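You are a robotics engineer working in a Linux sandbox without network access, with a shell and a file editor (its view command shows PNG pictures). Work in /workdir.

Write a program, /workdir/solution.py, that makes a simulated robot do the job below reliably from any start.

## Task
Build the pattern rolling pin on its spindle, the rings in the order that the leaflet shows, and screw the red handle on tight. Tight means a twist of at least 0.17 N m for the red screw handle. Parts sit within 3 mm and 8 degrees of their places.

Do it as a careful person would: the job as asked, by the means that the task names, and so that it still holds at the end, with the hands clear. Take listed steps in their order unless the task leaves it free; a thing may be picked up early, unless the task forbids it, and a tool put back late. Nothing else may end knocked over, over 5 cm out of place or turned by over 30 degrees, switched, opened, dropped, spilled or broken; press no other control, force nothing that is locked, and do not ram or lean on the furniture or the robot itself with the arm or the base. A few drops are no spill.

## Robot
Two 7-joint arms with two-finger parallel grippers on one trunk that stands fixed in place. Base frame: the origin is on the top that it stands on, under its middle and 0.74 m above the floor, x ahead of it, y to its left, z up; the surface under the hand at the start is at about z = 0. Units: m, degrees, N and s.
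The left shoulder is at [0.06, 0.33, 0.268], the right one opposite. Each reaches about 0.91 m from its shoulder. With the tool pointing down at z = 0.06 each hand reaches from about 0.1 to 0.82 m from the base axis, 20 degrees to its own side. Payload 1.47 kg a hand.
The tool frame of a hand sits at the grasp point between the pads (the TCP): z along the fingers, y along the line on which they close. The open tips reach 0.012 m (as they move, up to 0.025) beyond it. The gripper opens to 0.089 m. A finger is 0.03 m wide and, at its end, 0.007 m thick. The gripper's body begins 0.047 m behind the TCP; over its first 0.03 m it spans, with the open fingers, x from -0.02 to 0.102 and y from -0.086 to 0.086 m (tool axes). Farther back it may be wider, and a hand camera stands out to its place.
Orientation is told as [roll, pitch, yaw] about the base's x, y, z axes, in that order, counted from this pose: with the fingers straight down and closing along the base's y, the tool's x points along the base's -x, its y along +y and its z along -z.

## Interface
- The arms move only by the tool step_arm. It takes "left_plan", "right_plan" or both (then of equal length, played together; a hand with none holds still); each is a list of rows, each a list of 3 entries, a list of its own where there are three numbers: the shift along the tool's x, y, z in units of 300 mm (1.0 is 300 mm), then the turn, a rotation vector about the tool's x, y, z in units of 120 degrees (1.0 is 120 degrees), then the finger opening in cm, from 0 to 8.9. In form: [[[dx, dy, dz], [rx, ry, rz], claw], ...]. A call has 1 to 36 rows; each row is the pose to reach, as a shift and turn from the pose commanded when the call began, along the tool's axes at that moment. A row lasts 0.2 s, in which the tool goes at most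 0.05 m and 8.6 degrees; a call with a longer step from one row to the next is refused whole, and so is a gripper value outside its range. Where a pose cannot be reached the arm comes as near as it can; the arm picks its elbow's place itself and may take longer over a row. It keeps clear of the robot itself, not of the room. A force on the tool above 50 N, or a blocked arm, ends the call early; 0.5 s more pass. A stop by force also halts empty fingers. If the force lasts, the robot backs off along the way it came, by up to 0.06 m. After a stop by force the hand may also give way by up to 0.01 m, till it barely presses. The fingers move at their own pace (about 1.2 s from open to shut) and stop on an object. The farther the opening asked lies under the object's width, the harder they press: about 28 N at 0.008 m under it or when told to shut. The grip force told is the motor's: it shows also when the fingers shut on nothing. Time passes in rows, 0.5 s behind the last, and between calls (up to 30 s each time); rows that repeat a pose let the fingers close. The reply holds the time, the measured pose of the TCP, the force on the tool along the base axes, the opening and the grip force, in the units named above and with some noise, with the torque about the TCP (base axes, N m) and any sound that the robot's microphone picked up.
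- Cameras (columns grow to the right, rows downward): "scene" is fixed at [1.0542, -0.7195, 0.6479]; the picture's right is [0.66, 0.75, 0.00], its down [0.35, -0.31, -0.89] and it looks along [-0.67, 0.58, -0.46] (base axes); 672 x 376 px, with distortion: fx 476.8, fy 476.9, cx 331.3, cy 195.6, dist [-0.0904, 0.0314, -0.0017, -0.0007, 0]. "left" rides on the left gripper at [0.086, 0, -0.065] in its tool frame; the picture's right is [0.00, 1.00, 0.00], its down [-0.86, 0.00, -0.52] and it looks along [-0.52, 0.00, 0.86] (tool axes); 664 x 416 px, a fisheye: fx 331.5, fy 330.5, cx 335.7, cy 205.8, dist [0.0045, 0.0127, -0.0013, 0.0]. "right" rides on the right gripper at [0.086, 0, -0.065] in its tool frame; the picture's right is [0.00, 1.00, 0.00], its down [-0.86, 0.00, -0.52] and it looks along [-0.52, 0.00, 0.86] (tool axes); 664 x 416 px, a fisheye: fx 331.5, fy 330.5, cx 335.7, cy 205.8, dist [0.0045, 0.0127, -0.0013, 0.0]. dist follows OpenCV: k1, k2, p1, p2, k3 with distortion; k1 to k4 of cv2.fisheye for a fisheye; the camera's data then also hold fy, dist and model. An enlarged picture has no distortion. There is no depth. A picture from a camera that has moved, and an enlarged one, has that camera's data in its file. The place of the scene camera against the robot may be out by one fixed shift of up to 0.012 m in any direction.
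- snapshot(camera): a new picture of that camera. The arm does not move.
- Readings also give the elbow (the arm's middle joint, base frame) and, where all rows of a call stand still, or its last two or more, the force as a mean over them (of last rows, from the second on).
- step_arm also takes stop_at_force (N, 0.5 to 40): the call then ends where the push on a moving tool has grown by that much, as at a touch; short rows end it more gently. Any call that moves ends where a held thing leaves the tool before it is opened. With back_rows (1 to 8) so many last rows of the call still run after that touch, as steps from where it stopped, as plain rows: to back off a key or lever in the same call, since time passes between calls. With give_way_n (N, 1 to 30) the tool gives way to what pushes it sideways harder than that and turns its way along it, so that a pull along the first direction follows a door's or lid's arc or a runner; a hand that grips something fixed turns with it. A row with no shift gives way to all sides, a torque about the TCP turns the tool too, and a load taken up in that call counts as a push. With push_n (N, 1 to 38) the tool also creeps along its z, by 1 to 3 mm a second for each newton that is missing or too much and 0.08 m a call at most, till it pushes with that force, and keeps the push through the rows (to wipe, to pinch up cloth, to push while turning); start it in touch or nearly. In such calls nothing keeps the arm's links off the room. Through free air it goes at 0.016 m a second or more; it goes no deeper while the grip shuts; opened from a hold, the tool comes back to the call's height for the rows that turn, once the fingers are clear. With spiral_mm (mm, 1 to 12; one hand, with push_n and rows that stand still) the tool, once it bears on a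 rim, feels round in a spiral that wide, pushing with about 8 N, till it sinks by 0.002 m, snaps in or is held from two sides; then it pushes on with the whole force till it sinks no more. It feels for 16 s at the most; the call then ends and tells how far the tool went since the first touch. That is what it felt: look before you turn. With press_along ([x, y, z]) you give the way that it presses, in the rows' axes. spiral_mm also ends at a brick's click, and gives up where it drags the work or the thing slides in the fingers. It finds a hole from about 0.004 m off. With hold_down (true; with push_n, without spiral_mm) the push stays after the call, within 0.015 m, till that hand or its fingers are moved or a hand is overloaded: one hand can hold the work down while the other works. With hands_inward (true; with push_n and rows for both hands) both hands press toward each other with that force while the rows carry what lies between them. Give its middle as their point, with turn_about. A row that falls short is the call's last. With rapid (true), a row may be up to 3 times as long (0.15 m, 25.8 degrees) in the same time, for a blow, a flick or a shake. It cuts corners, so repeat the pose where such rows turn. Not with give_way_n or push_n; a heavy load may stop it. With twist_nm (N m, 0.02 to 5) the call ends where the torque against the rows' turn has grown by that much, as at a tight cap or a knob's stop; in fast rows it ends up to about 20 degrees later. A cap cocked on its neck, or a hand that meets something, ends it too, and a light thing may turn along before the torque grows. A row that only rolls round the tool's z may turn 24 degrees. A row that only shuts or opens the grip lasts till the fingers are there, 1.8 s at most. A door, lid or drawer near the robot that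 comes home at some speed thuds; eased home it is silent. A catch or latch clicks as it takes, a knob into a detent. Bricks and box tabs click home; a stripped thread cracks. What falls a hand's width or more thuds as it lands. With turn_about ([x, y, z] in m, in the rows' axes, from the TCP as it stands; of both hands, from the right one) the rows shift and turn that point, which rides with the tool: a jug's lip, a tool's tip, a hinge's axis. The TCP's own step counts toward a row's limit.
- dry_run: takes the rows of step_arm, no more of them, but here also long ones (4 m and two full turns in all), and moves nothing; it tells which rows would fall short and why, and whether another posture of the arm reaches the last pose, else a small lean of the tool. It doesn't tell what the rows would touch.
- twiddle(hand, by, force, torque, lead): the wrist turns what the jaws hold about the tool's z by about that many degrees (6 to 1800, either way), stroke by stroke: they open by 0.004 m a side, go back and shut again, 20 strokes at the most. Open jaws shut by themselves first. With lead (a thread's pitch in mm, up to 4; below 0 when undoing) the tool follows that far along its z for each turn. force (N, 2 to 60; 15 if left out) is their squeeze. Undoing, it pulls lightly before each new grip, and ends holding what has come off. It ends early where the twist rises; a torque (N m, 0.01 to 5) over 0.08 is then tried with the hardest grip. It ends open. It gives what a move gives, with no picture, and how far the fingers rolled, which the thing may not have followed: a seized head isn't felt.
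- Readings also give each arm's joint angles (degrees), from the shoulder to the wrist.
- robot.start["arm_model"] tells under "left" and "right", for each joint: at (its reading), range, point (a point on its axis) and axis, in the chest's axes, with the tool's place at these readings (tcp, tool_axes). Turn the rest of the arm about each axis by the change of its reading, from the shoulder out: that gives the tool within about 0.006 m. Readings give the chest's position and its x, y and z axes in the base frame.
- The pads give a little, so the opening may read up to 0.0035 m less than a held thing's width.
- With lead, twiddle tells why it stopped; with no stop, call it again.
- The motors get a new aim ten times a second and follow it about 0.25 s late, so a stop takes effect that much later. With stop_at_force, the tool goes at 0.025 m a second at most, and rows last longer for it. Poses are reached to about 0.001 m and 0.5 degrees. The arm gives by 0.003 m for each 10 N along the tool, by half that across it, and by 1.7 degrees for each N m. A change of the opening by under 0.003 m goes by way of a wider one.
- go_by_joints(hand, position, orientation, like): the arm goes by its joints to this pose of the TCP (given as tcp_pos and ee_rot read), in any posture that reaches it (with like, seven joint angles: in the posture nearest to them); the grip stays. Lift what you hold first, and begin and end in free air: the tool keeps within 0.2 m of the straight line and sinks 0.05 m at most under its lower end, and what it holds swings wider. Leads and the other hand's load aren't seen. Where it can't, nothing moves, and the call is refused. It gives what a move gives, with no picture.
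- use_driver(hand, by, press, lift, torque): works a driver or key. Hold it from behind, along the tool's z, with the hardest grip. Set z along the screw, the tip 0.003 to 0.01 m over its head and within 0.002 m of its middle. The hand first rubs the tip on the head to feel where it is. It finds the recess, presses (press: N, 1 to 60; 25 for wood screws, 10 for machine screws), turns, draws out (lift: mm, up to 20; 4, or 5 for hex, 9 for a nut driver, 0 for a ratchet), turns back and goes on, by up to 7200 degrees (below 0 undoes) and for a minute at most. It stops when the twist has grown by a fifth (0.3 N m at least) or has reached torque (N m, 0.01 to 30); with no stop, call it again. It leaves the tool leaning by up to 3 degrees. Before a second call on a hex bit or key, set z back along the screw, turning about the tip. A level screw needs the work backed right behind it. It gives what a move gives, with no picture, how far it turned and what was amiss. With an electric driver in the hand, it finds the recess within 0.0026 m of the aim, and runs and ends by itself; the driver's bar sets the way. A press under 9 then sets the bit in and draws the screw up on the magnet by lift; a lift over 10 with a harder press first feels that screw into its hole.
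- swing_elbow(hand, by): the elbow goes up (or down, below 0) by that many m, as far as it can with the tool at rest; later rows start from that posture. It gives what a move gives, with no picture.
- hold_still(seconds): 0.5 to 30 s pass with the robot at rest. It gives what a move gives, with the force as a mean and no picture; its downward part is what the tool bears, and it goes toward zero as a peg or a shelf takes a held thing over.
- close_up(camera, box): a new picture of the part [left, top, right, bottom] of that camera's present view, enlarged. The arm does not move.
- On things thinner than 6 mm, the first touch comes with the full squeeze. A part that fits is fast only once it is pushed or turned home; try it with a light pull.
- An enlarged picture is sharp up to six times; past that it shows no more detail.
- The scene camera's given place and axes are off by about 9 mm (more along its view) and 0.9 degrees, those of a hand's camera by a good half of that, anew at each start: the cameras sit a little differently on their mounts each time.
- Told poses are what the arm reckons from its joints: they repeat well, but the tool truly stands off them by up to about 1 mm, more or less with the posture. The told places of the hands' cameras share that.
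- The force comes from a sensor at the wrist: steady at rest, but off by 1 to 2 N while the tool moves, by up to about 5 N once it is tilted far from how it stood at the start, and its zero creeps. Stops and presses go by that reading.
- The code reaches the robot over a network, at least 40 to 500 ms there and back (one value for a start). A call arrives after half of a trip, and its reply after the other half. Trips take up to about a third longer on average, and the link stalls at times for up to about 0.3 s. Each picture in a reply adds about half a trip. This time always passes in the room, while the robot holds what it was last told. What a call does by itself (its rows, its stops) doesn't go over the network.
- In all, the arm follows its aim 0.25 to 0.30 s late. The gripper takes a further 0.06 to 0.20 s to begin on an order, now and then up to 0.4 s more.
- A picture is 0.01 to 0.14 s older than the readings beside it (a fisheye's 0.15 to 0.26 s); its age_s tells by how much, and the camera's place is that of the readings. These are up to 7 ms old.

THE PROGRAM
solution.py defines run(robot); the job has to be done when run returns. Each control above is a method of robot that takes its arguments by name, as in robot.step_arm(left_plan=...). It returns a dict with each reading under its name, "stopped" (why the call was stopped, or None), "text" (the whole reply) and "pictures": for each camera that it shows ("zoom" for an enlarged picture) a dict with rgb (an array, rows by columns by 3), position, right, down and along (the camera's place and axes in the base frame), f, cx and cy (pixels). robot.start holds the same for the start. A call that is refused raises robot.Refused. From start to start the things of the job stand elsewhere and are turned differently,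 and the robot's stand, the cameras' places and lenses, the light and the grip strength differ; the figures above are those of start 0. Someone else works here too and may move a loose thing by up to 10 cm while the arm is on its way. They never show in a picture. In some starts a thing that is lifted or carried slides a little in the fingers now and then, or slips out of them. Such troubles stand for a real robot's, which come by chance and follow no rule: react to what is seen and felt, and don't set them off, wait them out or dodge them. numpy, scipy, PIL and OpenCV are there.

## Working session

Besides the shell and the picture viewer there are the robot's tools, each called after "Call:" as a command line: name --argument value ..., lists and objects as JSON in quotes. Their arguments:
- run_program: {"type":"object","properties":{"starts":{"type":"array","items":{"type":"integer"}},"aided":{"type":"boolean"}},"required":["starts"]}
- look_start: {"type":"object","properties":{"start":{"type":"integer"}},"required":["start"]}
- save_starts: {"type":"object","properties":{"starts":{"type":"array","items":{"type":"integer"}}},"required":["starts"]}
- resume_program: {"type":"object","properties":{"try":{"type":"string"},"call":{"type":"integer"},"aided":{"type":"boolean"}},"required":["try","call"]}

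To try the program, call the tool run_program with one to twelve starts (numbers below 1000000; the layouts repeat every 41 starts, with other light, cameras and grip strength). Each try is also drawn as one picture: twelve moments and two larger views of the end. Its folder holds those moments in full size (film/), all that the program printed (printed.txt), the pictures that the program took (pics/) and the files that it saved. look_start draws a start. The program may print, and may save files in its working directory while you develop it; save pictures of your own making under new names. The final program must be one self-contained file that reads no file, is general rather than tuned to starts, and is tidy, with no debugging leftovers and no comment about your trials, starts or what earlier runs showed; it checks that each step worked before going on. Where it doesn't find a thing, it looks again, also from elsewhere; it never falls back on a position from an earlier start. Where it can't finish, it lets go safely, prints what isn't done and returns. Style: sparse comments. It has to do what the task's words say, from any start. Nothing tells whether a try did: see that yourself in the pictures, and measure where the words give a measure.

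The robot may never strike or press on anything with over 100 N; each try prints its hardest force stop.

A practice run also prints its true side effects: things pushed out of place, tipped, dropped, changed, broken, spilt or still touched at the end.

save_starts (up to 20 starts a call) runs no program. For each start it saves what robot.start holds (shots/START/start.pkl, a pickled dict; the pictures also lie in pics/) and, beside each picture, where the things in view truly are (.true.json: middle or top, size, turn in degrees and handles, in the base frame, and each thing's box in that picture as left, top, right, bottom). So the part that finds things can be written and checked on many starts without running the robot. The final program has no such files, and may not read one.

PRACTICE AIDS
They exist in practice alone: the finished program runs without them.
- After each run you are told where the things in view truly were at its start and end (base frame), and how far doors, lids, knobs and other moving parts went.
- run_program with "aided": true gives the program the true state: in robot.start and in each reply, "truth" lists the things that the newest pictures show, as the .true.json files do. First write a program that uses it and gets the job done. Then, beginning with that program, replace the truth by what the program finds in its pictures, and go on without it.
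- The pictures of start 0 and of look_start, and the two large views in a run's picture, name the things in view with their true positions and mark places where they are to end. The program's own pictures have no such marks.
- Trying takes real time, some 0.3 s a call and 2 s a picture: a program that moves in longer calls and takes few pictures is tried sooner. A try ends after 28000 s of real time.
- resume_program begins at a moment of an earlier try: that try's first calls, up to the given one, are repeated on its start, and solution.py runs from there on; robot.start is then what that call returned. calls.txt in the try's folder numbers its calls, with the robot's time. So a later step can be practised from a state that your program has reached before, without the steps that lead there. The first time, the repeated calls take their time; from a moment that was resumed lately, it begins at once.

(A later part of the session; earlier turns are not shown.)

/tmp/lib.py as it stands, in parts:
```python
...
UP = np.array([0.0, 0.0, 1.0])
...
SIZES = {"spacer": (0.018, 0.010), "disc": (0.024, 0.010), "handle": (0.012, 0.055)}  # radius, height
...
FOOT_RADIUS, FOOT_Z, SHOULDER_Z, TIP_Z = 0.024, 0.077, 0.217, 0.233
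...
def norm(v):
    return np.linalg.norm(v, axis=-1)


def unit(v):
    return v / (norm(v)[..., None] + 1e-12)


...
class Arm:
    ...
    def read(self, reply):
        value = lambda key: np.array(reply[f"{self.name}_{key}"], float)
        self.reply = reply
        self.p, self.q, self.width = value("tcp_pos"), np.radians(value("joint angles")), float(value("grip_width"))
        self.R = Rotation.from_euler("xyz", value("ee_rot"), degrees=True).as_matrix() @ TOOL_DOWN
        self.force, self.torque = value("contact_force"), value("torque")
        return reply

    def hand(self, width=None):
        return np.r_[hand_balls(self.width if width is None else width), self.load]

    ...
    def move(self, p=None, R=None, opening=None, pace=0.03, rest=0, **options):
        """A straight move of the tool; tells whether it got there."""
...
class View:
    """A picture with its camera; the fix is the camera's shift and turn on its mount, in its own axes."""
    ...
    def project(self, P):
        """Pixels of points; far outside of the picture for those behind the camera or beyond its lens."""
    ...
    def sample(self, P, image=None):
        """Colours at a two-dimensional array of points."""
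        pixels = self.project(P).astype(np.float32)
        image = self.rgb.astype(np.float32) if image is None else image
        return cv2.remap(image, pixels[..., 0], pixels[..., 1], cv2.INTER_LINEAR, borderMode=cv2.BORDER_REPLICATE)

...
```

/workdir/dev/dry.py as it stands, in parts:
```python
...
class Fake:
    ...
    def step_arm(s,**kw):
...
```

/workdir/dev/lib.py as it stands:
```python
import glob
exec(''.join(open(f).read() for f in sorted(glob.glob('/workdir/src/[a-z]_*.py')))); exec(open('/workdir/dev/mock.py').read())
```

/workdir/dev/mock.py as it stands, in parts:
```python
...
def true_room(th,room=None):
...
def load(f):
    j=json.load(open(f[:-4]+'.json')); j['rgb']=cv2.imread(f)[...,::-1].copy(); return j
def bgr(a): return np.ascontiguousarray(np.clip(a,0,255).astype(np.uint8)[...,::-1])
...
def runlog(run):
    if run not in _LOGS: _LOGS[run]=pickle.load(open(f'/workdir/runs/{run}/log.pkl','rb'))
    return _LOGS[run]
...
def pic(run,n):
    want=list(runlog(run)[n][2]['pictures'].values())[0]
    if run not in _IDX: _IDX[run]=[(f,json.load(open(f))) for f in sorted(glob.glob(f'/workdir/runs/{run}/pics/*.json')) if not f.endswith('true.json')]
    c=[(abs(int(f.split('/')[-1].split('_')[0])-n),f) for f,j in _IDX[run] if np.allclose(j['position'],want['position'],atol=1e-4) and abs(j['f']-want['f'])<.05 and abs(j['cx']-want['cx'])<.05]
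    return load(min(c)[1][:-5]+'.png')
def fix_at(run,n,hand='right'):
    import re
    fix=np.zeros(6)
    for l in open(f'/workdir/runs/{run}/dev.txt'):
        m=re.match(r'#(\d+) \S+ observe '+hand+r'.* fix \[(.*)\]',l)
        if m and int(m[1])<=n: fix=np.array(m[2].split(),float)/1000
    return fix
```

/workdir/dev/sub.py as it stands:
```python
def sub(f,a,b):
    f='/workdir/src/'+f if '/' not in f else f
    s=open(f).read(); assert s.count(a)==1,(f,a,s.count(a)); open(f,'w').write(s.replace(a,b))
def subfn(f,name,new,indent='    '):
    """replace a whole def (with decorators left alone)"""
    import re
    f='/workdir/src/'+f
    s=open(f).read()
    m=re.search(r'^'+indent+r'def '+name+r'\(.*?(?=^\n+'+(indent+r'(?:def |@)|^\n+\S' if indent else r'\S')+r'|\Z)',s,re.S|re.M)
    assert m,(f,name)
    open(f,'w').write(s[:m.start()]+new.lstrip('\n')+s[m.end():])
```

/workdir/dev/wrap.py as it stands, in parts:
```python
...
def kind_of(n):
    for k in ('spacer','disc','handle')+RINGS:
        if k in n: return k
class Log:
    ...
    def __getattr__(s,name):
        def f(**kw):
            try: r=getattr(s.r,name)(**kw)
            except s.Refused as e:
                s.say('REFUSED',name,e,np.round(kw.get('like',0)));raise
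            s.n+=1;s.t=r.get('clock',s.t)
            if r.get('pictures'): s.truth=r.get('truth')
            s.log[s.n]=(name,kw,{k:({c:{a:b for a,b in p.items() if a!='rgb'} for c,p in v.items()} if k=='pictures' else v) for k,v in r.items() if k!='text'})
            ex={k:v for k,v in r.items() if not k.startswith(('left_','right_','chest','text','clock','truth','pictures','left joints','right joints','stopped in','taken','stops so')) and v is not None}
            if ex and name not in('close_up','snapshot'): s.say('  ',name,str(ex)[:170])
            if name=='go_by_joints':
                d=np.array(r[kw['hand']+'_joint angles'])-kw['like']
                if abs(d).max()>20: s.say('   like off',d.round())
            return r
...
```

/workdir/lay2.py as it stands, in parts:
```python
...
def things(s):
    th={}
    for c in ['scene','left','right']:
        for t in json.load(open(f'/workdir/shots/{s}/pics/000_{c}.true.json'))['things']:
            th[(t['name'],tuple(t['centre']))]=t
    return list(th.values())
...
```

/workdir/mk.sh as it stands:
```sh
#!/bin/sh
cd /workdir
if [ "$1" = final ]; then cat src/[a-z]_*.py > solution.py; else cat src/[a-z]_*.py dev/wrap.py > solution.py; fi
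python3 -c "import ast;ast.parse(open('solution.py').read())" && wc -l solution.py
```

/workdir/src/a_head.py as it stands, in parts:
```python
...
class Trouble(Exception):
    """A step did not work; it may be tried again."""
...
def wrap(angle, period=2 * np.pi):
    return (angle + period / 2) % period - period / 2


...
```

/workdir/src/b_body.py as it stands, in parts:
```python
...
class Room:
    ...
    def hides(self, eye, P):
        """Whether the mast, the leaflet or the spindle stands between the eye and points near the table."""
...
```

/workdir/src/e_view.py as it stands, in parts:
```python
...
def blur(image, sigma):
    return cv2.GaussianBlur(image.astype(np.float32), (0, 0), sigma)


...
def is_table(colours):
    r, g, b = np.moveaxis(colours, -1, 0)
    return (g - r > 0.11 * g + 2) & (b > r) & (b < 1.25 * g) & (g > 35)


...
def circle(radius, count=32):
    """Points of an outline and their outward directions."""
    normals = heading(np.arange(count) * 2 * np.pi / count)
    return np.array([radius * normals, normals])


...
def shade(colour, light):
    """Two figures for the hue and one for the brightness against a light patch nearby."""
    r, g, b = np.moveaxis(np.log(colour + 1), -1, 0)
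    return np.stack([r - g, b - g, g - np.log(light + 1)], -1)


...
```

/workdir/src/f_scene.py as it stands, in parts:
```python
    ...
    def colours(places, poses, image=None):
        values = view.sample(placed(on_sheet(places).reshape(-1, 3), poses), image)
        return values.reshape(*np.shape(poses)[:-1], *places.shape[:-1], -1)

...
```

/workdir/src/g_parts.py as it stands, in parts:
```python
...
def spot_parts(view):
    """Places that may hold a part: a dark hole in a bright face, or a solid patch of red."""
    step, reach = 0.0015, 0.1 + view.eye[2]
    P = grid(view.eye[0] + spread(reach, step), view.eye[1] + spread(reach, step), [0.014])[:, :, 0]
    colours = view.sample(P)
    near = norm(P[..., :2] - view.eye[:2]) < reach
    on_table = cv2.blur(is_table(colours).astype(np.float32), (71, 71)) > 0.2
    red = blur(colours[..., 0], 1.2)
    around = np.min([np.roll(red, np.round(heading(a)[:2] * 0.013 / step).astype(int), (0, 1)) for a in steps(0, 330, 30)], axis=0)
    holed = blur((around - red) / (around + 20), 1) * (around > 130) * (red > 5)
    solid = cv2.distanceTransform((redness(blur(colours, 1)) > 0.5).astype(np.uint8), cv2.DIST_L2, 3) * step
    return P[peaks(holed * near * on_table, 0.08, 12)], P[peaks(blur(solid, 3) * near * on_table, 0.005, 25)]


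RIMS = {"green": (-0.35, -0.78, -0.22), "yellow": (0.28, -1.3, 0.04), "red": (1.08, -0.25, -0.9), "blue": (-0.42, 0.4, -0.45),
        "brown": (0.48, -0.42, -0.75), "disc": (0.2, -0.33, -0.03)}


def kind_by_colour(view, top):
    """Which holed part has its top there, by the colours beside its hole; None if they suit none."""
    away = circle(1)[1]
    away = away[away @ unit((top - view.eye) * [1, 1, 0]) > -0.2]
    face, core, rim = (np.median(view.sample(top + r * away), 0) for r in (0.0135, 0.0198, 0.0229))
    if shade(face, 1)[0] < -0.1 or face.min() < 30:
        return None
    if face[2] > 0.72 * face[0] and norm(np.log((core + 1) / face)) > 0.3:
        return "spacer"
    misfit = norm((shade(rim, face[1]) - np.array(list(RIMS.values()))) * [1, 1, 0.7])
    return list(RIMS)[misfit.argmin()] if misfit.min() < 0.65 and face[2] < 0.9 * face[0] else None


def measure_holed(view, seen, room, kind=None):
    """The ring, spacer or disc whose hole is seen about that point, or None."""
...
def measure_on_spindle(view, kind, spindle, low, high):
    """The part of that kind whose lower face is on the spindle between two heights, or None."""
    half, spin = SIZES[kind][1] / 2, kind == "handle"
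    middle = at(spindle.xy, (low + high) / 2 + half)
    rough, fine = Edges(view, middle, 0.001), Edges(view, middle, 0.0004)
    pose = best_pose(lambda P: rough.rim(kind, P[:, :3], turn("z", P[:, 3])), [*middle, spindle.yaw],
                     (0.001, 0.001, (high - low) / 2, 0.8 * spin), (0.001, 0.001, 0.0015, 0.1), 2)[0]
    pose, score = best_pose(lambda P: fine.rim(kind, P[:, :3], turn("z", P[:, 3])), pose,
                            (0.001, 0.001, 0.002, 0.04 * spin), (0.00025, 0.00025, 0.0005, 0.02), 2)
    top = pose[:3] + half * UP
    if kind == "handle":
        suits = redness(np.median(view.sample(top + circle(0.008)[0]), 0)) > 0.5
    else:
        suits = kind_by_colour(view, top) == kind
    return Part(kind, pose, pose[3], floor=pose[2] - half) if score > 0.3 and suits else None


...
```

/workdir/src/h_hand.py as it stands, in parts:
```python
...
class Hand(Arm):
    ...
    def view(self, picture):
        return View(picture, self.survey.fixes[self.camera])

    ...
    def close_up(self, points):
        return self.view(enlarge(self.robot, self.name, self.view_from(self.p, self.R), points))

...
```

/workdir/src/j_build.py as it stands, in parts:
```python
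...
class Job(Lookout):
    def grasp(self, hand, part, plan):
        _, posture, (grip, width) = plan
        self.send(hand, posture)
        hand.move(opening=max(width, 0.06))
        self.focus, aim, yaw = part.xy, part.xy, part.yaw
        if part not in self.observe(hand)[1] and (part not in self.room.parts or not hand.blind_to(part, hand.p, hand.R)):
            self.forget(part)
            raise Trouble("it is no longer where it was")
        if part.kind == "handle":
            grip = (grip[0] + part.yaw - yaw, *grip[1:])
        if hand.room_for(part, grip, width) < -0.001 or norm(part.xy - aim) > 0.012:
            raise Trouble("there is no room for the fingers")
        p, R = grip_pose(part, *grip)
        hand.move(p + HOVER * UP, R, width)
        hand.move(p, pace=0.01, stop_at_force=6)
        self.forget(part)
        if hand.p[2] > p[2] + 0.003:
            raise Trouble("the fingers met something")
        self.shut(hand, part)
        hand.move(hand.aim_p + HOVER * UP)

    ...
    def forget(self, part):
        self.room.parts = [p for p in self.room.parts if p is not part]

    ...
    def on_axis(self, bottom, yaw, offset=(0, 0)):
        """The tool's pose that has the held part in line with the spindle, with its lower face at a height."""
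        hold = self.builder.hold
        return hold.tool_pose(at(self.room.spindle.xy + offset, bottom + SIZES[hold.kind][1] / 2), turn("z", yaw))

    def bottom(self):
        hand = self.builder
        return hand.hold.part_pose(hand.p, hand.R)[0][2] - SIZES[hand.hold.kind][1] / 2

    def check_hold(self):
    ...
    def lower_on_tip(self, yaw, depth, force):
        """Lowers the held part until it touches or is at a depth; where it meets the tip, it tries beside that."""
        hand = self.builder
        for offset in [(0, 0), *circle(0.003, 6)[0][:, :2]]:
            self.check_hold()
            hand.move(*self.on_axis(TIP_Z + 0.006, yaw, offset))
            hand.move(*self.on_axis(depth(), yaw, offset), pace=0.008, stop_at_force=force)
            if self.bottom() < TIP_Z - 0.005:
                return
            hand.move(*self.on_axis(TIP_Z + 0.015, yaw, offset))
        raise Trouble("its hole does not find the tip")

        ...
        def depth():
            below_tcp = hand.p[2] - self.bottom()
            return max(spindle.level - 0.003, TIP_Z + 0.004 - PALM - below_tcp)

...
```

View /workdir/pics/m.png

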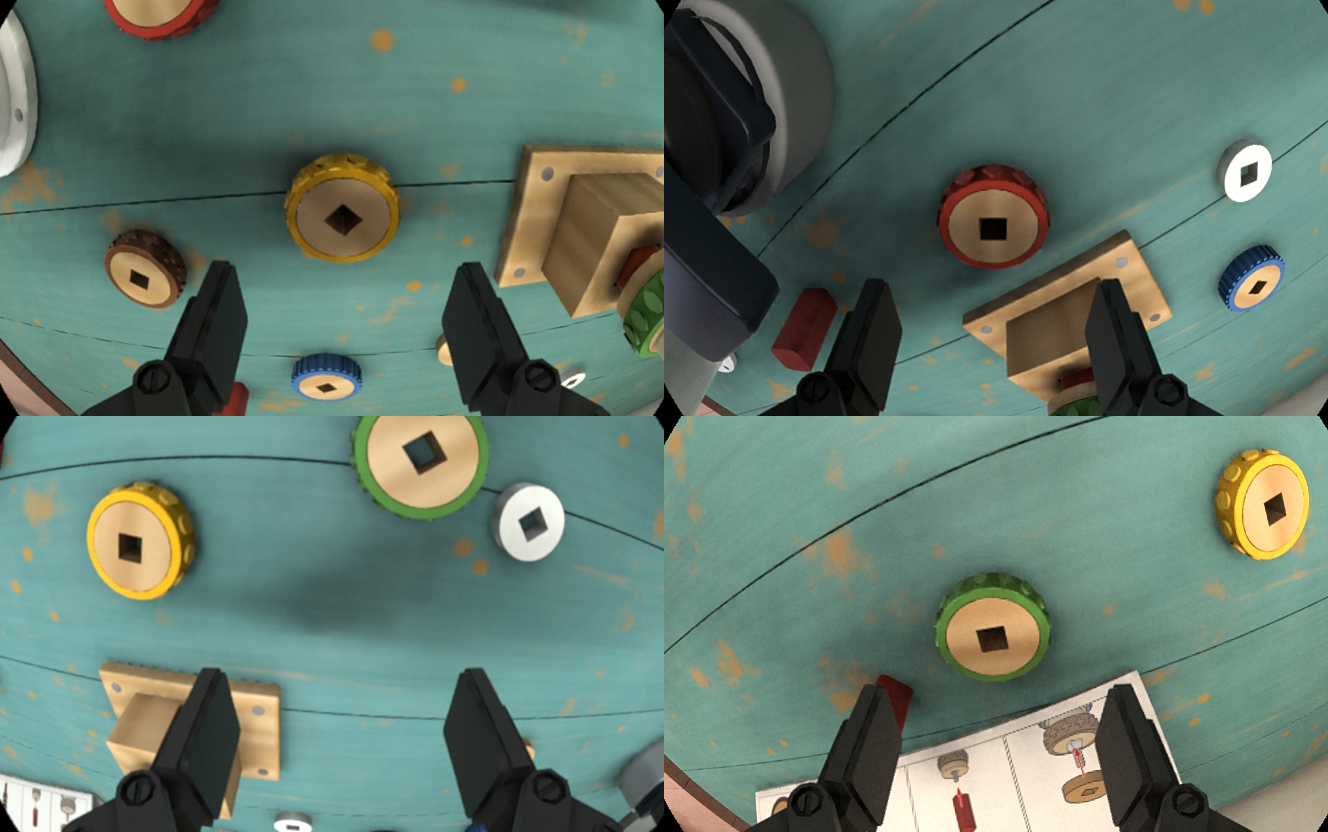

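```bash
cd /workdir && cat > /tmp/t.py <<'E'
exec(open('dev/lib.py').read())
for run,n in (('018_start38',96),('018_start24',130),('018_start1',47)):
    v=View(pic(run,n),fix_at(run,n-1)); r=runlog(run)[n][2]
    room=true_room(things(int(run.split('start')[1])))
    for t in r['truth']:
        k=kind_of(t['name'])
        if k and k!='handle' and norm(t['centre']-v.eye)<.25: print(' true',k,t['centre'],np.median(v.sample(np.array(t['centre'])+SIZES[k][1]/2*UP+circle(.0135)[0]),0))
    for pt in spot_parts(v)[0]:
        p=measure_holed(v,pt,room); print(run,pt,'d %.2f'%norm(pt-v.eye),room.hides(v.eye,pt),p and (p.kind,p.xy,p.floor))
E
python3 /tmp/t.py; sed -n '/^#39[0-9] /p;/^#38[5-9] /p;/^#40[0-1] /p' runs/018_start10/dev.txt | cut -c1-150; grep -E "^#(41[89]|42[0-9]|43[0-9]) " runs/018_start10/dev.txt | cut -c1-150;  grep -E "^#11[6-9] |^#12[0-9] " runs/018_start1/dev.txt | cut -c1-250
```

```text
 true green [0.18, 0.05, 0.086] [0. 0. 0.]
 true yellow [0.163, -0.103, 0.009] [134.2115 102.2812  72.2068]
 true red [0.046, -0.17, 0.009] [0. 0. 0.]
 true spacer [0.057, 0.106, 0.005] [0. 0. 0.]
 true spacer [0.18, 0.05, 0.1] [0. 0. 0.]
 true brown [0.2, -0.229, 0.009] [234.9039 185.0041 124.7611]
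018_start38 [ 0.2041 -0.2324  0.014 ] d 0.22 False ('brown', array([ 0.2008, -0.2281]), 0.0)
 true green [0.23, 0.05, 0.086] [0. 0. 0.]
 true spacer [0.193, 0.189, 0.005] [317.0204 305.79   304.4585]
 true yellow [0.23, 0.05, 0.114] [0. 0. 0.]
 true spacer [0.23, 0.05, 0.1] [0. 0. 0.]
 true red [0.132, 0.057, 0.009] [143.5359 111.1427  78.5874]
 true spacer [0.23, 0.05, 0.128] [0. 0. 0.]
018_start24 [0.1916 0.1842 0.014 ] d 0.20 False ('spacer', array([0.1953, 0.187 ]), 0.0)
018_start24 [0.2951 0.1767 0.014 ] d 0.28 False ('blue', array([0.2917, 0.1746]), 0.0)
 true green [0.39, -0.247, 0.009] [233.8391 184.823  135.4245]
 true spacer [0.331, -0.227, 0.005] [244.708  228.0093 210.6405]
 true yellow [0.51, -0.199, 0.009] [243.8299 188.0094 130.4976]
018_start1 [ 0.5173 -0.1975  0.014 ] d 0.17 False ('disc', array([ 0.5207, -0.1957]), 0.0)
018_start1 [ 0.3298 -0.2305  0.014 ] d 0.17 False ('spacer', array([ 0.3265, -0.2287]), 0.0)
018_start1 [ 0.3883 -0.247   0.014 ] d 0.14 False ('disc', array([ 0.3867, -0.2493]), 0.0)
#386 516s hold handle moved [-0.2 -0.2 -0.3] [-0. -0. -0.] err [-0.4  1.9  1. ] yaw 1.3 truetilt 0
#388 518s    step_arm {'stopped': "stopped in row 3 (right hand): the force on the tool changed by as much as was asked; the commanded pose now lies o
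#390 519s hold handle moved [-0.3  0.2 -0. ] [-0. -0. -0.] err [0.1 1.4 1.1] yaw 1.3 truetilt 0
#392 521s    step_arm {'stopped': "stopped in row 3 (right hand): the force on the tool changed by as much as was asked; the commanded pose now lies o
#394 522s hold handle moved [ 0.2 -0.3  0. ] [-0. -0. -0.] err [-0.5  1.2  0.6] yaw 1.3 truetilt 0
#396 524s    step_arm {'stopped': "stopped in row 3 (right hand): the force on the tool changed by as much as was asked; the commanded pose now lies o
#398 525s hold handle moved [-0.5  0.3 -0. ] [ 0. -0. -0.] err [-0.3  1.6  0.3] yaw 1.3 truetilt 0
#400 528s    step_arm {'stopped': "stopped in row 2 (right hand): the force on the tool changed by as much as was asked; the commanded pose now lies o
#401 528s lower_on_tip TROUBLE its hole does not find the tip
#425 559s hold handle moved [ 0.7  0.7 -1. ] [ 0. -0. -0.] err [-0.9  1.5  1.2] yaw 0.4 truetilt 0
#427 562s    step_arm {'stopped': "stopped in row 4 (right hand): the force on the tool changed by as much as was asked; the commanded pose now lies o
#427 562s lowered to 0.2249 level 0.2165 [0.2299 0.2006]
#428 625s    twiddle {'fingers rolled': 1080.0, 'strokes': 7}
#429 688s    twiddle {'fingers rolled': 980.0, 'strokes': 6}
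#430 719s    twiddle {'stopped': 'the twist at the wrist rose to the torque asked for', 'fingers rolled': 116.0, 'strokes': 3}
#436 726s twist True [0.2301 0.2008 0.2646]
#116 142s observe right [ 0.5  -0.2   0.46] seen 8 known 9 worst 2.8 spacer fix [-2.6  5.3  7.4  1.8 -0.4 -1.8]
#116 142s GRASP right yellow [ 0.5247 -0.2125] cost 0.6 [203.   0.] 0.0 [ 15.  14.  -1. 125.   0.  41.  -9.]
#120 147s observe right [ 0.52 -0.21  0.08] seen 2 known 9 worst 1.7 handle fix [-2.5  5.4  7.4  1.9 -0.5 -1.9]
#128 158s hold yellow moved [-0.5 -0.2  0. ] [-0.  -0.  -1.8] err [-0.3 -0.   0.7] yaw -0.2 truetilt 0
```

```bash
cd /workdir && cat > /tmp/t.py <<'E'
exec(open('dev/lib.py').read())
import re
for d in sorted(glob.glob('runs/01[2-8]*')):
    run=d[5:]
    if not glob.glob(d+'/log.pkl'): continue
    L=runlog(run); s=int(run.split('start')[1]); sp=[t for t in things(s) if 'spindle' in t['name']][0]['centre']
    for l in open(d+'/dev.txt'):
        m=re.match(r'#(\d+) \S+ hold handle',l)
        if m:
            n=int(m[1]); 
            if n+2 not in L or L[n+2][0]!='step_arm' or not L[n][2].get('truth'): continue
            h=L[n][1]['camera']; t=[t for t in L[n][2]['truth'] if 'handle' in t['name']][0]
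            p0=np.array(L[n][2][h+'_tcp_pos']); r=L[n+2][2]; p=np.array(r[h+'_tcp_pos']); pa=np.array(L[n+1][2][h+'_tcp_pos'])
            c=np.array(t['centre'])+p-p0; ca=np.array(t['centre'])+pa-p0
            print(run,n,'off above',((ca-sp)[:2]*1000).round(1),'end',((c-sp)[:2]*1000).round(1),'bottom %.4f'%(c[2]-.0275),'tilt',t['tilt'],r[h+'_contact_force'])
E
python3 /tmp/t.py
```

```text
Traceback (most recent call last):
  File "/tmp/t.py", line 13, in <module>
    p0=np.array(L[n][2][h+'_tcp_pos']); r=L[n+2][2]; p=np.array(r[h+'_tcp_pos']); pa=np.array(L[n+1][2][h+'_tcp_pos'])
                ~~~~~~~^^^^^^^^^^^^^^
KeyError: 'right_tcp_pos'
```

```bash
cd /workdir && sed -i "s/p0=np.array(L\[n\]\[2\]\[h+'_tcp_pos'\])/p0=np.array(L[n-1][2][h+'_tcp_pos'])/" /tmp/t.py && python3 /tmp/t.py
```

```text
014_start0 245 off above [0.2 0.4] end [ 0.2 -0. ] bottom 0.2239 tilt 0 [-0.4, -0.1, 0.9]
015_start37 268 off above [ 9.4 -1.1] end [ 9.2 -0.7] bottom 0.2322 tilt 0 [-0.2, -0.6, 0.5]
015_start37 300 off above [1.  0.5] end [-0.7  1.2] bottom 0.2707 tilt 0 [-0.3, -0.1, -0.3]
015_start37 330 off above [0.6 1.2] end [-0.1  1.3] bottom 0.2724 tilt 0 [0.1, -0.3, -0.4]
015_start37 359 off above [0.  0.2] end [0.2 0.2] bottom 0.2241 tilt 0 [0.1, -0.4, 0.6]
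015_start5 288 off above [-0.2 -1. ] end [ 0.4 -0.7] bottom 0.2243 tilt 0 [0.1, -0.1, 0.9]
018_start1 323 off above [ 0.3 -0.2] end [0.1 0.1] bottom 0.2237 tilt 0 [0.5, -0.3, 0.5]
018_start10 374 off above [-0.4 -1. ] end [-0.1 -0.2] bottom 0.2319 tilt 0 [-0.2, 0.1, -0.3]
018_start10 378 off above [ 3.1 -1.7] end [ 3.1 -1. ] bottom 0.2337 tilt 0 [-0.3, -0.3, 0.7]
018_start10 382 off above [1.8 2. ] end [1.9 2.3] bottom 0.2328 tilt 0 [-0.6, -0.1, 0.7]
018_start10 386 off above [-1.2  1.9] end [-1.6  1.7] bottom 0.2333 tilt 0 [-0.2, 0.0, 0.5]
018_start10 390 off above [-3.1 -0.8] end [-3.   0.2] bottom 0.2329 tilt 0 [-0.2, -0.1, 0.7]
018_start10 394 off above [-0.8 -3.4] end [-1.1 -3. ] bottom 0.2335 tilt 0 [-0.1, -0.1, 0.7]
018_start10 398 off above [ 1.8 -3.5] end [ 1.6 -3.4] bottom 0.2337 tilt 0 [-0.4, -0.2, 0.9]
018_start10 425 off above [ 1.  -1.2] end [1.1 0. ] bottom 0.2237 tilt 0 [-0.6, 0.0, 0.6]
018_start20 365 off above [-0.2 -0.1] end [-0.6 -0.2] bottom 0.2244 tilt 0 [0.2, -0.3, 0.2]
018_start23 257 off above [0.  0.3] end [0.  0.1] bottom 0.2239 tilt 1 [-0.2, -0.5, -0.2]
```

```bash
cd /workdir && sed -n '378,384p' runs/018_start10/calls.txt | cut -c1-150; cat > solution.py <<'E'
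import numpy as np
def run(robot):
    s=robot.start
    print(s['right_tcp_pos'],s['right_grip_width'])
    w=1.2
    r=robot.step_arm(right_plan=[[[0,0,0],[0,0,0],w]]*2,push_n=6,spiral_mm=4)
    print(r['text'][:900])
    r=robot.close_up(camera='right',box=[200,100,460,400])
    print([t for t in r['truth'] if 'handle' in t['name']])
E
```

```text
378 509.3 s close_up
379 510.5 s step_arm
380 511.6 s step_arm
381 512.4 s step_arm
382 512.5 s close_up
383 513.6 s step_arm
384 514.9 s step_arm
```

Call:
resume_program --try "018_start10" --call 380 --aided true

```text
start 10: the program ran to its end; ended at 535 s after 2 calls; force stops 0; side effects: pp handle is still touched; picture: runs/019_start10/film.png
truly, at the start (base frame, m): green leaf ring middle [0.425, 0.079, 0.009], turned -100.0 degrees; white spacer middle [0.391, 0.347, 0.005], turned -55.0 degrees; yellow dot ring middle [0.407, 0.229, 0.009], turned -167.0 degrees; white spacer middle [0.011, 0.09, 0.005], turned 26.0 degrees; red diamond ring middle [0.109, 0.184, 0.009], turned 74.0 degrees; white spacer middle [0.284, 0.32, 0.005], turned 30.0 degrees; blue stripe ring middle [0.284, 0.405, 0.009], turned -133.0 degrees; white spacer middle [0.239, 0.043, 0.005], turned 103.0 degrees; brown cross ring middle [0.224, -0.107, 0.009], turned -133.0 degrees; wooden end disc middle [0.103, 0.097, 0.005], turned 116.0 degrees; red screw handle middle [0.45, 0.0, 0.028], turned -57.0 degrees; pin leaflet middle [0.605, -0.053, 0.133], turned -83.0 degrees; square spindle middle [0.23, 0.2, 0.123], turned -90.0 degrees
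truly, at the end (base frame, m): green leaf ring middle [0.23, 0.201, 0.086], turned -89.0 degrees; white spacer middle [0.23, 0.201, 0.155], turned -90.0 degrees; yellow dot ring middle [0.23, 0.201, 0.114], turned 179.0 degrees; white spacer middle [0.23, 0.201, 0.183], turned -90.0 degrees; red diamond ring middle [0.23, 0.201, 0.142], turned 90.0 degrees; white spacer middle [0.23, 0.201, 0.128], turned -1.0 degrees; blue stripe ring middle [0.23, 0.201, 0.169], turned 0.0 degrees; white spacer middle [0.23, 0.201, 0.1], turned 91.0 degrees; brown cross ring middle [0.23, 0.201, 0.197], turned -89.0 degrees; wooden end disc middle [0.23, 0.201, 0.211], turned 88.0 degrees; red screw handle middle [0.235, 0.201, 0.261], turned -1.0 degrees; square spindle middle [0.23, 0.201, 0.123], turned -90.0 degrees
[0.2348, 0.2001, 0.2798] 0.024
clock: 534.5
left_tcp_pos: [-0.1785, 0.1382, 0.5869]
left_ee_rot: [3.2, 18.9, 131.4]
left_contact_force: [0.0, -0.4, 0.1]
left_mean force: [-0.16, -0.42, 0.19]
left_torque: [0.05, 0.0, 0.01]
left_grip_width: 0.072
left_grip_force: 0.1
left_joint angles: [78.3, -25.9, 45.1, 70.2, 1.2, 119.9, 73.3]
left_elbow: [0.0039, 0.4151, 0.548]
right_tcp_pos: [0.235, 0.2013, 0.2794]
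right_ee_rot: [0.0, -0.1, -0.4]
right_contact_force: [-0.4, -0.5, 5.6]
right_mean force: [-0.4, -0.16, 5.6]
right_torque: [0.0, -0.01, -0.01]
right_grip_width: 0.024
right_grip_force: 27.9
right_joint angles: [68.0, 16.2, 4.6, 88.0, -1.4, 75.8, -107.0]
right_elbow: [0.106, -0.2059, 0.5351]
right joints allow a turn about the tool's z of: [290.0, -70.0]
the right tool went since the first touch: [0.0004, 0.0008, 0.0]
chest position: [-0.0, -0.0, 0.2679]
chest axes: [[1.0, 0.0, 0.0], [0.0, 1.0, 0.0001], [0.0, -0.0001, 1.0]]
[{'name': 'red screw handle', 'centre': [0.235, 0.201, 0.261], 'size': [0.024, 0.024, 0.055], 'yaw': -1.0, 'tilt': 0, 'foot_top_z': [0.233, 0.288]}]
```

```bash
cd /workdir && cat > /tmp/e.py <<'E'
exec(open('dev/sub.py').read())
subfn('g_parts.py','kind_by_colour','''
def kind_by_colour(view, top, radii=(0.0229, 0.0255)):
    """Which holed part has its top there, by the colours beside its hole; None if they suit none."""
    away = circle(1)[1]
    away = away[away @ unit((top - view.eye) * [1, 1, 0]) > -0.2]
    face, core, *rims = (np.median(view.sample(top + r * away), 0) for r in (0.0135, 0.0198, *radii))
    if shade(face, 1)[0] < -0.1 or face.min() < 20:
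        return None
    if face[2] > 0.72 * face[0] and norm(np.log((core + 1) / face)) > 0.3:
        return "spacer"
    for rim in rims:
        misfit = norm((shade(rim, face[1]) - np.array([*RIMS.values(), *BARE])) * [1, 1, 0.7])
        if misfit.min() > 0.65 or face[2] > 0.9 * face[0]:
            return None
        if misfit.argmin() < len(RIMS):
            return list(RIMS)[misfit.argmin()]
    return "disc"
''','')
sub('g_parts.py',''', "disc": (0.2, -0.33, -0.03)}
''','''}
BARE = [(-0.26, -0.07, -0.25), (-0.26, -0.07, -0.8), (0.2, -0.33, -0.03)]  # table, shaded table, wood
''')
sub('g_parts.py','kind_by_colour(view, top) == kind','kind_by_colour(view, top, [0.0229]) == kind')
sub('g_parts.py','''    red = blur(colours[..., 0], 1.2)
    around = np.min([np.roll(red, np.round''','''    red = blur(colours[..., 0], 1.2)
    face = red * ~is_table(blur(colours, 1.2))
    around = np.min([np.roll(face, np.round''')
sub('g_parts.py','(around > 130)','(around > 70)')
sub('j_build.py','''        for offset in [(0, 0), *circle(0.003, 6)[0][:, :2]]:
            self.check_hold()
            hand.move(*self.on_axis(TIP_Z + 0.006, yaw, offset))
            hand.move(*self.on_axis(depth(), yaw, offset), pace=0.008, stop_at_force=force)
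            if self.bottom() < TIP_Z - 0.005:
                return
''','''        for offset in [(0, 0), *circle(0.0015, 5)[0][:, :2], *circle(0.003, 7)[0][:, :2]]:
            self.check_hold()
            hand.move(*self.on_axis(TIP_Z + 0.006, yaw, offset))
            for push, pace in ((force, 0.008), (1.7 * force, 0.002)):
                hand.move(*self.on_axis(depth(), yaw, offset), pace=pace, stop_at_force=push)
                if self.bottom() < TIP_Z - 0.005:
                    return
''')
E
python3 /tmp/e.py
cat > dev/cls.py <<'E'
exec(open('dev/lib.py').read())
out=[];tot=Counter();errs=[]
def crop(v,pt):
    u=v.project(pt).astype(int); R=int(.045*v.picture['f']/norm(pt-v.eye)); im=np.pad(bgr(v.rgb),((R,R),(R,R),(0,0)))[u[1]:u[1]+2*R,u[0]:u[0]+2*R]
    out.append(cv2.resize(im,(180,180)))
for run in sys.argv[1:]:
  for d in sorted(glob.glob(f'runs/{run}*')):
    run_=d[5:]
    if not glob.glob(d+'/log.pkl'): continue
    s=int(run_.split('start')[1])%41; L=runlog(run_); room=true_room(things(s)); room.spindle.level=.2; last=None
    for n,(name,kw,r) in L.items():
        if name not in('snapshot','close_up') or not r.get('truth') or kw['camera']=='scene': continue
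        v=View(pic(run_,n),fix_at(run_,max(n-1,45),kw['camera']))
        if name=='snapshot':
            pts=[pt for pt in spot_parts(v)[0] if not room.hides(v.eye,pt)]; last=(pts,v.eye); tot['cand']+=len(pts)
            for t in r['truth']:
                k=kind_of(t['name']); c=np.array(t['centre'])
                if k and k!='handle' and c[2]<.03 and norm(c-v.eye)<1.6*v.eye[2]:
                    sh=v.project(c+circle(.028,8)[0])/v.size
                    if ((sh>0.02)&(sh<[.98,.62])).all() and not room.hides(v.eye,c+circle(.02,6)[0]).any():
                        ok=any(norm(pt-c)<.025 for pt in pts); tot['spotted',ok]+=1
                        if not ok: print(run_[4:],n,'MISSED',k,'d %.2f h %.2f'%(norm(c-v.eye),v.eye[2])); crop(v,c)
            pts=[pt for pt in pts if norm(pt-v.eye)<.25]
        elif last and norm(last[1]-v.eye)<.001 and v.picture['f']>700: pts=[pt for pt in last[0] if norm(v.project(pt)/v.size-.5)<.08 and norm(pt-v.eye)<1.7*v.eye[2]]
        else: continue
        for pt in pts:
            p=measure_holed(v,pt,room)
            t=min(r['truth'],key=lambda t:norm(np.array(t['centre'])-pt)); k=kind_of(t['name']) if norm(np.array(t['centre'])-pt)<.025 else None
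            k=None if k=='handle' else k
            good=(p and p.kind)==k; tot[name,good]+=1
            if good and p: errs.append(norm(p.xy-t['centre'][:2]))
            if not good:
                print(run_[4:],n,name,p and p.kind,k,'d %.2f h %.2f'%(norm(pt-v.eye),v.eye[2])); crop(v,pt)
print(tot,np.percentile(errs,[50,90,100]))
while len(out)%8: out.append(out[0]*0)
if out: cv2.imwrite('pics/m.png',np.vstack([np.hstack(out[i:i+8]) for i in range(0,len(out),8)]))
E
time python3 dev/cls.py 014 015 016 017 018 | tail -40
```

```text
start0 289 snapshot None blue d 0.21 h 0.15
start0 293 snapshot None spacer d 0.21 h 0.15
start11 217 MISSED disc d 0.88 h 0.55
Counter({'cand': 1138, ('spotted', True): 752, ('snapshot', True): 256, ('close_up', True): 162, ('snapshot', False): 2, ('spotted', False): 1}) [0.0015 0.0032 0.0063]
real	0m54.119s
user	0m52.731s
sys	0m1.759s
```

```bash
cd /workdir && cat > dev/calls.py <<'E'
import pickle,sys,numpy as np
L=pickle.load(open(f'/workdir/runs/{sys.argv[1]}/log.pkl','rb'))
for n in range(int(sys.argv[2]),int(sys.argv[3])+1):
    if n not in L: continue
    name,kw,r=L[n]
    h=kw.get('hand') or kw.get('camera') or ('left' if 'left_plan' in kw else 'right')
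    x=''
    if name=='step_arm': row=kw[h+'_plan'][-1]; x='%d rows %s %s %s'%(len(kw[h+'_plan']),(np.array(row[0])*300).round(1),(np.array(row[1])*120).round(1),row[2])
    if name=='go_by_joints': x=str(np.round(kw['position'],3))
    print(n,name,h,x,'->',r.get(h+'_tcp_pos',''),r.get(h+'_ee_rot',''),r.get(h+'_grip_width',''),r.get(h+'_contact_force',''),(r.get('stopped') or '')[:70],[k+': '+str(v)[:110] for k,v in r.items() if 'reach' in k or 'sound' in k or 'heard' in k] or '')
E
python3 dev/calls.py 018_start1 105 112
```

```text
105 step_arm right 2 rows [0. 0. 0.] [0. 0. 0.] 4.3 -> [0.5097, -0.1981, 0.0233] [0.1, 0.0, -131.3] 0.0544 [0.0, -0.3, 0.8]  
106 step_arm right 3 rows [  0.   0. -60.] [0. 0. 0.] 4.3 -> [0.5098, -0.1979, 0.0832] [0.1, 0.0, -131.3] 0.0479 [0.0, -0.7, 0.4]  
107 go_by_joints right [ 0.509 -0.198  0.283] -> [0.5145, -0.1957, 0.0948] [0.5, 0.6, -131.3] 0.0425 [3.6, 1.3, 4.1] stopped (right hand): the held thing left the tool; the commanded pose 
108 step_arm right 2 rows [0. 0. 0.] [0. 0. 0.] 6.05 -> [0.5116, -0.1973, 0.0921] [0.2, 0.1, -131.3] 0.0605 [0.1, -0.5, 0.3]  
109 go_by_joints right [ 0.512 -0.197  0.192] -> [0.5126, -0.1973, 0.1925] [0.3, 0.2, -131.3] 0.0605 [0.1, -0.5, 0.2]  
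110 go_by_joints right [ 0.5  -0.07  0.33] -> [0.5002, -0.0701, 0.3297] [0.0, 0.2, -81.1] 0.0605 [0.2, -0.4, 0.4]  
111 step_arm right 1 rows [0. 0. 0.] [0. 0. 0.] 6.05 -> [0.5002, -0.07, 0.3299] [0.0, 0.3, -81.2] 0.0605 [0.5, -0.4, 0.5]  
112 close_up right  ->      
```

```bash
cd /workdir && cat > /tmp/e.py <<'E'
exec(open('dev/sub.py').read())
sub('j_build.py','''            self.forget(part)
            raise Trouble("it is no longer where it was")''','''            self.forget(part)
            hand.shunned.append(hand.q)
            raise Trouble("it is no longer where it was")''')
sub('/workdir/dev/wrap.py',"'taken','stops so'","'taken','stops so','head pan'")
E
python3 /tmp/e.py; ./mk.sh
```

```text
1705 solution.py
```

Call:
run_program --starts '[24,38,25,28,30,34]' --aided true

```text
start 24: the program ran to its end; ended at 271 s after 205 calls; force stops 0; side effects: none; picture: runs/020_start24/film.png
truly, at the start (base frame, m): green leaf ring middle [0.072, 0.169, 0.009], turned 98.0 degrees; white spacer middle [0.193, 0.189, 0.005], turned 75.0 degrees; yellow dot ring middle [0.175, -0.252, 0.009], turned -172.0 degrees; white spacer middle [0.275, -0.096, 0.005], turned 90.0 degrees; red diamond ring middle [0.132, 0.057, 0.009], turned -37.0 degrees; white spacer middle [0.173, 0.379, 0.005], turned -139.0 degrees; blue stripe ring middle [0.291, 0.177, 0.009], turned 43.0 degrees; white spacer middle [0.387, -0.095, 0.005], turned -157.0 degrees; brown cross ring middle [0.324, -0.182, 0.009], turned -48.0 degrees; wooden end disc middle [0.324, 0.055, 0.005], turned -147.0 degrees; red screw handle middle [0.119, -0.092, 0.028], turned -28.0 degrees; square spindle middle [0.23, 0.05, 0.123], turned -90.0 degrees; pin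 leaflet middle [0.593, -0.226, 0.133], turned -89.0 degrees
truly, at the end (base frame, m): green leaf ring middle [0.23, 0.05, 0.086], turned 91.0 degrees; white spacer middle [0.23, 0.05, 0.128], turned 0.0 degrees; yellow dot ring middle [0.23, 0.05, 0.114], turned 0.0 degrees; white spacer middle [0.23, 0.05, 0.1], turned 91.0 degrees; red diamond ring middle [0.132, 0.057, 0.009], turned -37.0 degrees; white spacer middle [0.23, 0.05, 0.138], turned -180.0 degrees; blue stripe ring middle [0.291, 0.177, 0.009], turned 43.0 degrees; white spacer middle [0.447, 0.072, 0.005], turned -89.0 degrees; brown cross ring middle [0.324, -0.182, 0.009], turned -48.0 degrees; wooden end disc middle [0.324, 0.055, 0.005], turned -147.0 degrees; red screw handle middle [0.119, -0.092, 0.028], turned -28.0 degrees
The leaflet's order: green, spacer, yellow, spacer, red, spacer, blue, spacer, brown, disc, handle
The spacer part: it is caught on the spindle, out of the fingers' reach.
The spacer part: it slipped out of the fingers.
The spacer part: it is caught on the spindle, out of the fingers' reach.
The spacer part: it is caught on the spindle, out of the fingers' reach.
The spacer part: it is caught on the spindle, out of the fingers' reach.
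The spacer part: it is caught on the spindle, out of the fingers' reach.
The spacer part: it is caught on the spindle, out of the fingers' reach.
The spacer part: it is caught on the spindle, out of the fingers' reach.
The spacer part: it is caught on the spindle, out of the fingers' reach.
The spacer part: it is caught on the spindle, out of the fingers' reach.
The spacer part: it is caught on the spindle, out of the fingers' reach.
Not done: the spacer part could not be fitted. Not fitted: red, blue, brown, spacer, spacer, spacer, disc, handle.

start 38: the program ran to its end; ended at 589 s after 307 calls; force stops 0; side effects: none; picture: runs/020_start38/film.png
truly, at the start (base frame, m): green leaf ring middle [0.207, 0.198, 0.009], turned 93.0 degrees; white spacer middle [0.312, 0.19, 0.005], turned 81.0 degrees; yellow dot ring middle [0.163, -0.103, 0.009], turned -137.0 degrees; white spacer middle [0.406, 0.141, 0.005], turned -88.0 degrees; red diamond ring middle [0.046, -0.17, 0.009], turned 12.0 degrees; white spacer middle [0.057, 0.106, 0.005], turned -90.0 degrees; blue stripe ring middle [0.32, -0.124, 0.009], turned -61.0 degrees; white spacer middle [0.092, -0.008, 0.005], turned -94.0 degrees; brown cross ring middle [0.2, -0.229, 0.009], turned 57.0 degrees; wooden end disc middle [0.291, -0.015, 0.005], turned 63.0 degrees; red screw handle middle [0.358, -0.214, 0.028], turned -86.0 degrees; pin leaflet middle [0.579, -0.14, 0.133], turned -98.0 degrees; square spindle middle [0.18, 0.05, 0.123], turned -90.0 degrees
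truly, at the end (base frame, m): green leaf ring middle [0.181, 0.05, 0.086], turned 89.0 degrees; white spacer middle [0.18, 0.05, 0.1], turned 92.0 degrees; yellow dot ring middle [0.18, 0.05, 0.114], turned -180.0 degrees; white spacer middle [0.18, 0.05, 0.128], turned -90.0 degrees; red diamond ring middle [0.18, 0.049, 0.142], turned -180.0 degrees; blue stripe ring middle [0.18, 0.05, 0.17], turned 0.0 degrees; white spacer middle [0.18, 0.05, 0.184], turned -179.0 degrees; brown cross ring middle [0.18, 0.05, 0.198], turned 179.0 degrees; wooden end disc middle [0.18, 0.05, 0.212], turned 91.0 degrees; red screw handle middle [0.18, 0.05, 0.244], turned -31.0 degrees
The leaflet's order: green, spacer, yellow, spacer, red, spacer, blue, spacer, brown, disc, handle
Making room: the fingers did not get it.
The rolling pin is built and its handle is tight.

start 25: the program ran to its end; ended at 286 s after 195 calls; force stops 0; side effects: none; picture: runs/020_start25/film.png
truly, at the start (base frame, m): green leaf ring middle [0.205, -0.014, 0.009], turned 87.0 degrees; white spacer middle [0.32, 0.417, 0.005], turned 136.0 degrees; yellow dot ring middle [0.28, -0.216, 0.009], turned -120.0 degrees; white spacer middle [0.08, -0.104, 0.005], turned 61.0 degrees; red diamond ring middle [0.298, -0.055, 0.009], turned -117.0 degrees; white spacer middle [0.254, 0.397, 0.005], turned -36.0 degrees; blue stripe ring middle [0.134, 0.161, 0.009], turned 38.0 degrees; white spacer middle [0.133, -0.164, 0.005], turned 172.0 degrees; brown cross ring middle [0.24, 0.297, 0.009], turned -118.0 degrees; wooden end disc middle [0.335, 0.239, 0.005], turned -81.0 degrees; red screw handle middle [0.42, 0.228, 0.028], turned 124.0 degrees; pin leaflet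 middle [0.503, -0.149, 0.133], turned -102.0 degrees; square spindle middle [0.23, 0.15, 0.123], turned -90.0 degrees
truly, at the end (base frame, m): green leaf ring middle [0.23, 0.15, 0.086], turned 90.0 degrees; white spacer middle [0.32, 0.417, 0.005], turned 136.0 degrees; yellow dot ring middle [0.23, 0.15, 0.114], turned -90.0 degrees; red diamond ring middle [0.411, -0.027, 0.027], turned 126.0 degrees; white spacer middle [0.254, 0.397, 0.005], turned -36.0 degrees; blue stripe ring middle [0.134, 0.161, 0.009], turned 38.0 degrees; white spacer middle [0.23, 0.15, 0.128], turned -90.0 degrees; brown cross ring middle [0.24, 0.297, 0.009], turned -118.0 degrees; wooden end disc middle [0.335, 0.239, 0.005], turned -81.0 degrees; red screw handle middle [0.42, 0.228, 0.028], turned 124.0 degrees
The leaflet's order: green, spacer, yellow, spacer, red, spacer, blue, spacer, brown, disc, handle
The red part: it slipped out of the fingers.
Not done: no red part is to be seen. Not fitted: red, blue, brown, spacer, spacer, disc, handle.

start 28: the program ran to its end; ended at 285 s after 251 calls; force stops 0; side effects: none; picture: runs/020_start28/film.png
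truly, at the start (base frame, m): green leaf ring middle [0.113, 0.132, 0.009], turned -27.0 degrees; white spacer middle [0.287, -0.097, 0.005], turned -160.0 degrees; yellow dot ring middle [0.232, 0.214, 0.009], turned 150.0 degrees; white spacer middle [0.214, -0.138, 0.005], turned 81.0 degrees; red diamond ring middle [0.048, -0.206, 0.009], turned -3.0 degrees; white spacer middle [0.419, 0.09, 0.005], turned -179.0 degrees; blue stripe ring middle [0.269, 0.345, 0.009], turned -103.0 degrees; white spacer middle [0.319, -0.264, 0.005], turned -130.0 degrees; brown cross ring middle [0.362, 0.287, 0.009], turned -101.0 degrees; wooden end disc middle [0.381, -0.032, 0.005], turned -95.0 degrees; red screw handle middle [0.454, -0.15, 0.028], turned 116.0 degrees; square spindle middle [0.23, 0.05, 0.123], turned -90.0 degrees; pin leaflet middle [0.618, -0.097, 0.133], turned -85.0 degrees
truly, at the end (base frame, m): green leaf ring middle [0.23, 0.05, 0.086], turned -1.0 degrees; white spacer middle [0.23, 0.05, 0.1], turned 179.0 degrees; yellow dot ring middle [0.23, 0.05, 0.114], turned -177.0 degrees; white spacer middle [0.214, -0.138, 0.005], turned 81.0 degrees; red diamond ring middle [0.048, -0.206, 0.009], turned -3.0 degrees; white spacer middle [0.23, 0.05, 0.128], turned 178.0 degrees; blue stripe ring middle [0.269, 0.345, 0.009], turned -103.0 degrees; white spacer middle [0.319, -0.264, 0.005], turned -130.0 degrees; brown cross ring middle [0.362, 0.287, 0.009], turned -101.0 degrees; wooden end disc middle [0.381, -0.032, 0.005], turned -95.0 degrees; red screw handle middle [0.454, -0.15, 0.028], turned 116.0 degrees
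The leaflet's order: green, spacer, yellow, spacer, red, spacer, blue, spacer, brown, disc, handle
The red part: the right arm falls short.
The red part: the right arm falls short.
The red part: the right arm falls short.
The red part: the right arm falls short.
The red part: the right arm falls short.
The red part: the right arm falls short.
The red part: the right arm falls short.
The red part: the right arm cannot get there.
The red part: the right arm cannot get there.
The red part: the right arm cannot get there.
The red part: the right arm falls short.
The red part: the right arm falls short.
Not done: the red part could not be fitted. Not fitted: red, blue, brown, spacer, spacer, disc, handle.

start 30: the program ran to its end; ended at 815 s after 489 calls; force stops 0; side effects: none; picture: runs/020_start30/film.png
truly, at the start (base frame, m): green leaf ring middle [0.34, 0.237, 0.009], turned 150.0 degrees; white spacer middle [0.337, 0.133, 0.005], turned -73.0 degrees; yellow dot ring middle [0.203, -0.096, 0.009], turned -156.0 degrees; white spacer middle [0.197, 0.019, 0.005], turned 75.0 degrees; red diamond ring middle [0.283, -0.231, 0.009], turned -76.0 degrees; white spacer middle [0.47, 0.322, 0.005], turned -62.0 degrees; blue stripe ring middle [0.271, 0.375, 0.009], turned -19.0 degrees; white spacer middle [0.14, 0.109, 0.005], turned -167.0 degrees; brown cross ring middle [0.115, 0.234, 0.009], turned -160.0 degrees; wooden end disc middle [0.315, 0.031, 0.005], turned -61.0 degrees; red screw handle middle [0.434, 0.056, 0.028], turned -177.0 degrees; pin leaflet middle [0.64, -0.032, 0.133], turned -89.0 degrees; square spindle middle [0.23, 0.15, 0.123], turned -90.0 degrees
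truly, at the end (base frame, m): green leaf ring middle [0.23, 0.15, 0.086], turned 178.0 degrees; yellow dot ring middle [0.23, 0.15, 0.114], turned 175.0 degrees; white spacer middle [0.23, 0.15, 0.1], turned 85.0 degrees; red diamond ring middle [0.23, 0.15, 0.142], turned -2.0 degrees; blue stripe ring middle [0.23, 0.15, 0.17], turned 2.0 degrees; white spacer middle [0.23, 0.15, 0.128], turned 175.0 degrees; brown cross ring middle [0.23, 0.15, 0.198], turned 89.0 degrees; wooden end disc middle [0.23, 0.15, 0.212], turned -91.0 degrees; red screw handle middle [0.23, 0.15, 0.244], turned 145.0 degrees
The leaflet's order: green, spacer, yellow, spacer, red, spacer, blue, spacer, brown, disc, handle
Making room: the left arm cannot get there.
The brown part: the left arm cannot get there.
The brown part: the left arm cannot get there.
The brown part: the left arm cannot get there.
The brown part: the left arm cannot get there.
The brown part: the left arm cannot get there.
The rolling pin is built and its handle is tight.

start 34: the program ran to its end; ended at 527 s after 366 calls; force stops 0; side effects: none; picture: runs/020_start34/film.png
truly, at the start (base frame, m): green leaf ring middle [0.087, 0.116, 0.009], turned 160.0 degrees; white spacer middle [0.096, 0.426, 0.005], turned -152.0 degrees; yellow dot ring middle [0.411, -0.066, 0.009], turned -61.0 degrees; white spacer middle [0.414, 0.283, 0.005], turned -152.0 degrees; red diamond ring middle [0.109, -0.172, 0.009], turned 126.0 degrees; white spacer middle [0.321, 0.107, 0.005], turned -16.0 degrees; blue stripe ring middle [0.205, 0.345, 0.009], turned 115.0 degrees; white spacer middle [0.089, 0.023, 0.005], turned 105.0 degrees; brown cross ring middle [0.304, 0.015,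 0.009], turned 38.0 degrees; wooden end disc middle [0.187, 0.479, 0.005], turned -78.0 degrees; red screw handle middle [0.228, 0.02, 0.028], turned 66.0 degrees; pin leaflet middle [0.603, -0.019, 0.133], turned -100.0 degrees; square spindle middle [0.23, 0.15, 0.123], turned -90.0 degrees
truly, at the end (base frame, m): green leaf ring middle [0.23, 0.15, 0.086], turned 178.0 degrees; white spacer middle [0.096, 0.426, 0.005], turned -152.0 degrees; yellow dot ring middle [0.23, 0.15, 0.114], turned -1.0 degrees; white spacer middle [0.23, 0.15, 0.128], turned 179.0 degrees; red diamond ring middle [0.23, 0.15, 0.142], turned -90.0 degrees; white spacer middle [0.23, 0.15, 0.1], turned -1.0 degrees; blue stripe ring middle [0.23, 0.15, 0.17], turned 90.0 degrees; white spacer middle [0.23, 0.15, 0.156], turned 90.0 degrees; brown cross ring middle [0.304, 0.015, 0.009], turned 38.0 degrees; wooden end disc middle [0.187, 0.479, 0.005], turned -78.0 degrees; red screw handle middle [0.228, 0.02, 0.028], turned 66.0 degrees; square spindle middle [0.23, 0.15, 0.123], turned -90.0 degrees
The leaflet's order: green, spacer, yellow, spacer, red, spacer, blue, spacer, brown, disc, handle
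The spacer part: the left arm cannot get there.
The spacer part: the left arm cannot get there.
The spacer part: the left arm cannot get there.
The spacer part: the left arm cannot get there.
The spacer part: the left arm cannot get there.
The spacer part: the left arm cannot get there.
The spacer part: the left arm cannot get there.
The spacer part: the left arm cannot get there.
The spacer part: the left arm cannot get there.
The spacer part: the left arm cannot get there.
The spacer part: the left arm cannot get there.
The spacer part: the left arm cannot get there.
Not done: the spacer part could not be fitted. Not fitted: brown, spacer, disc, handle.
```

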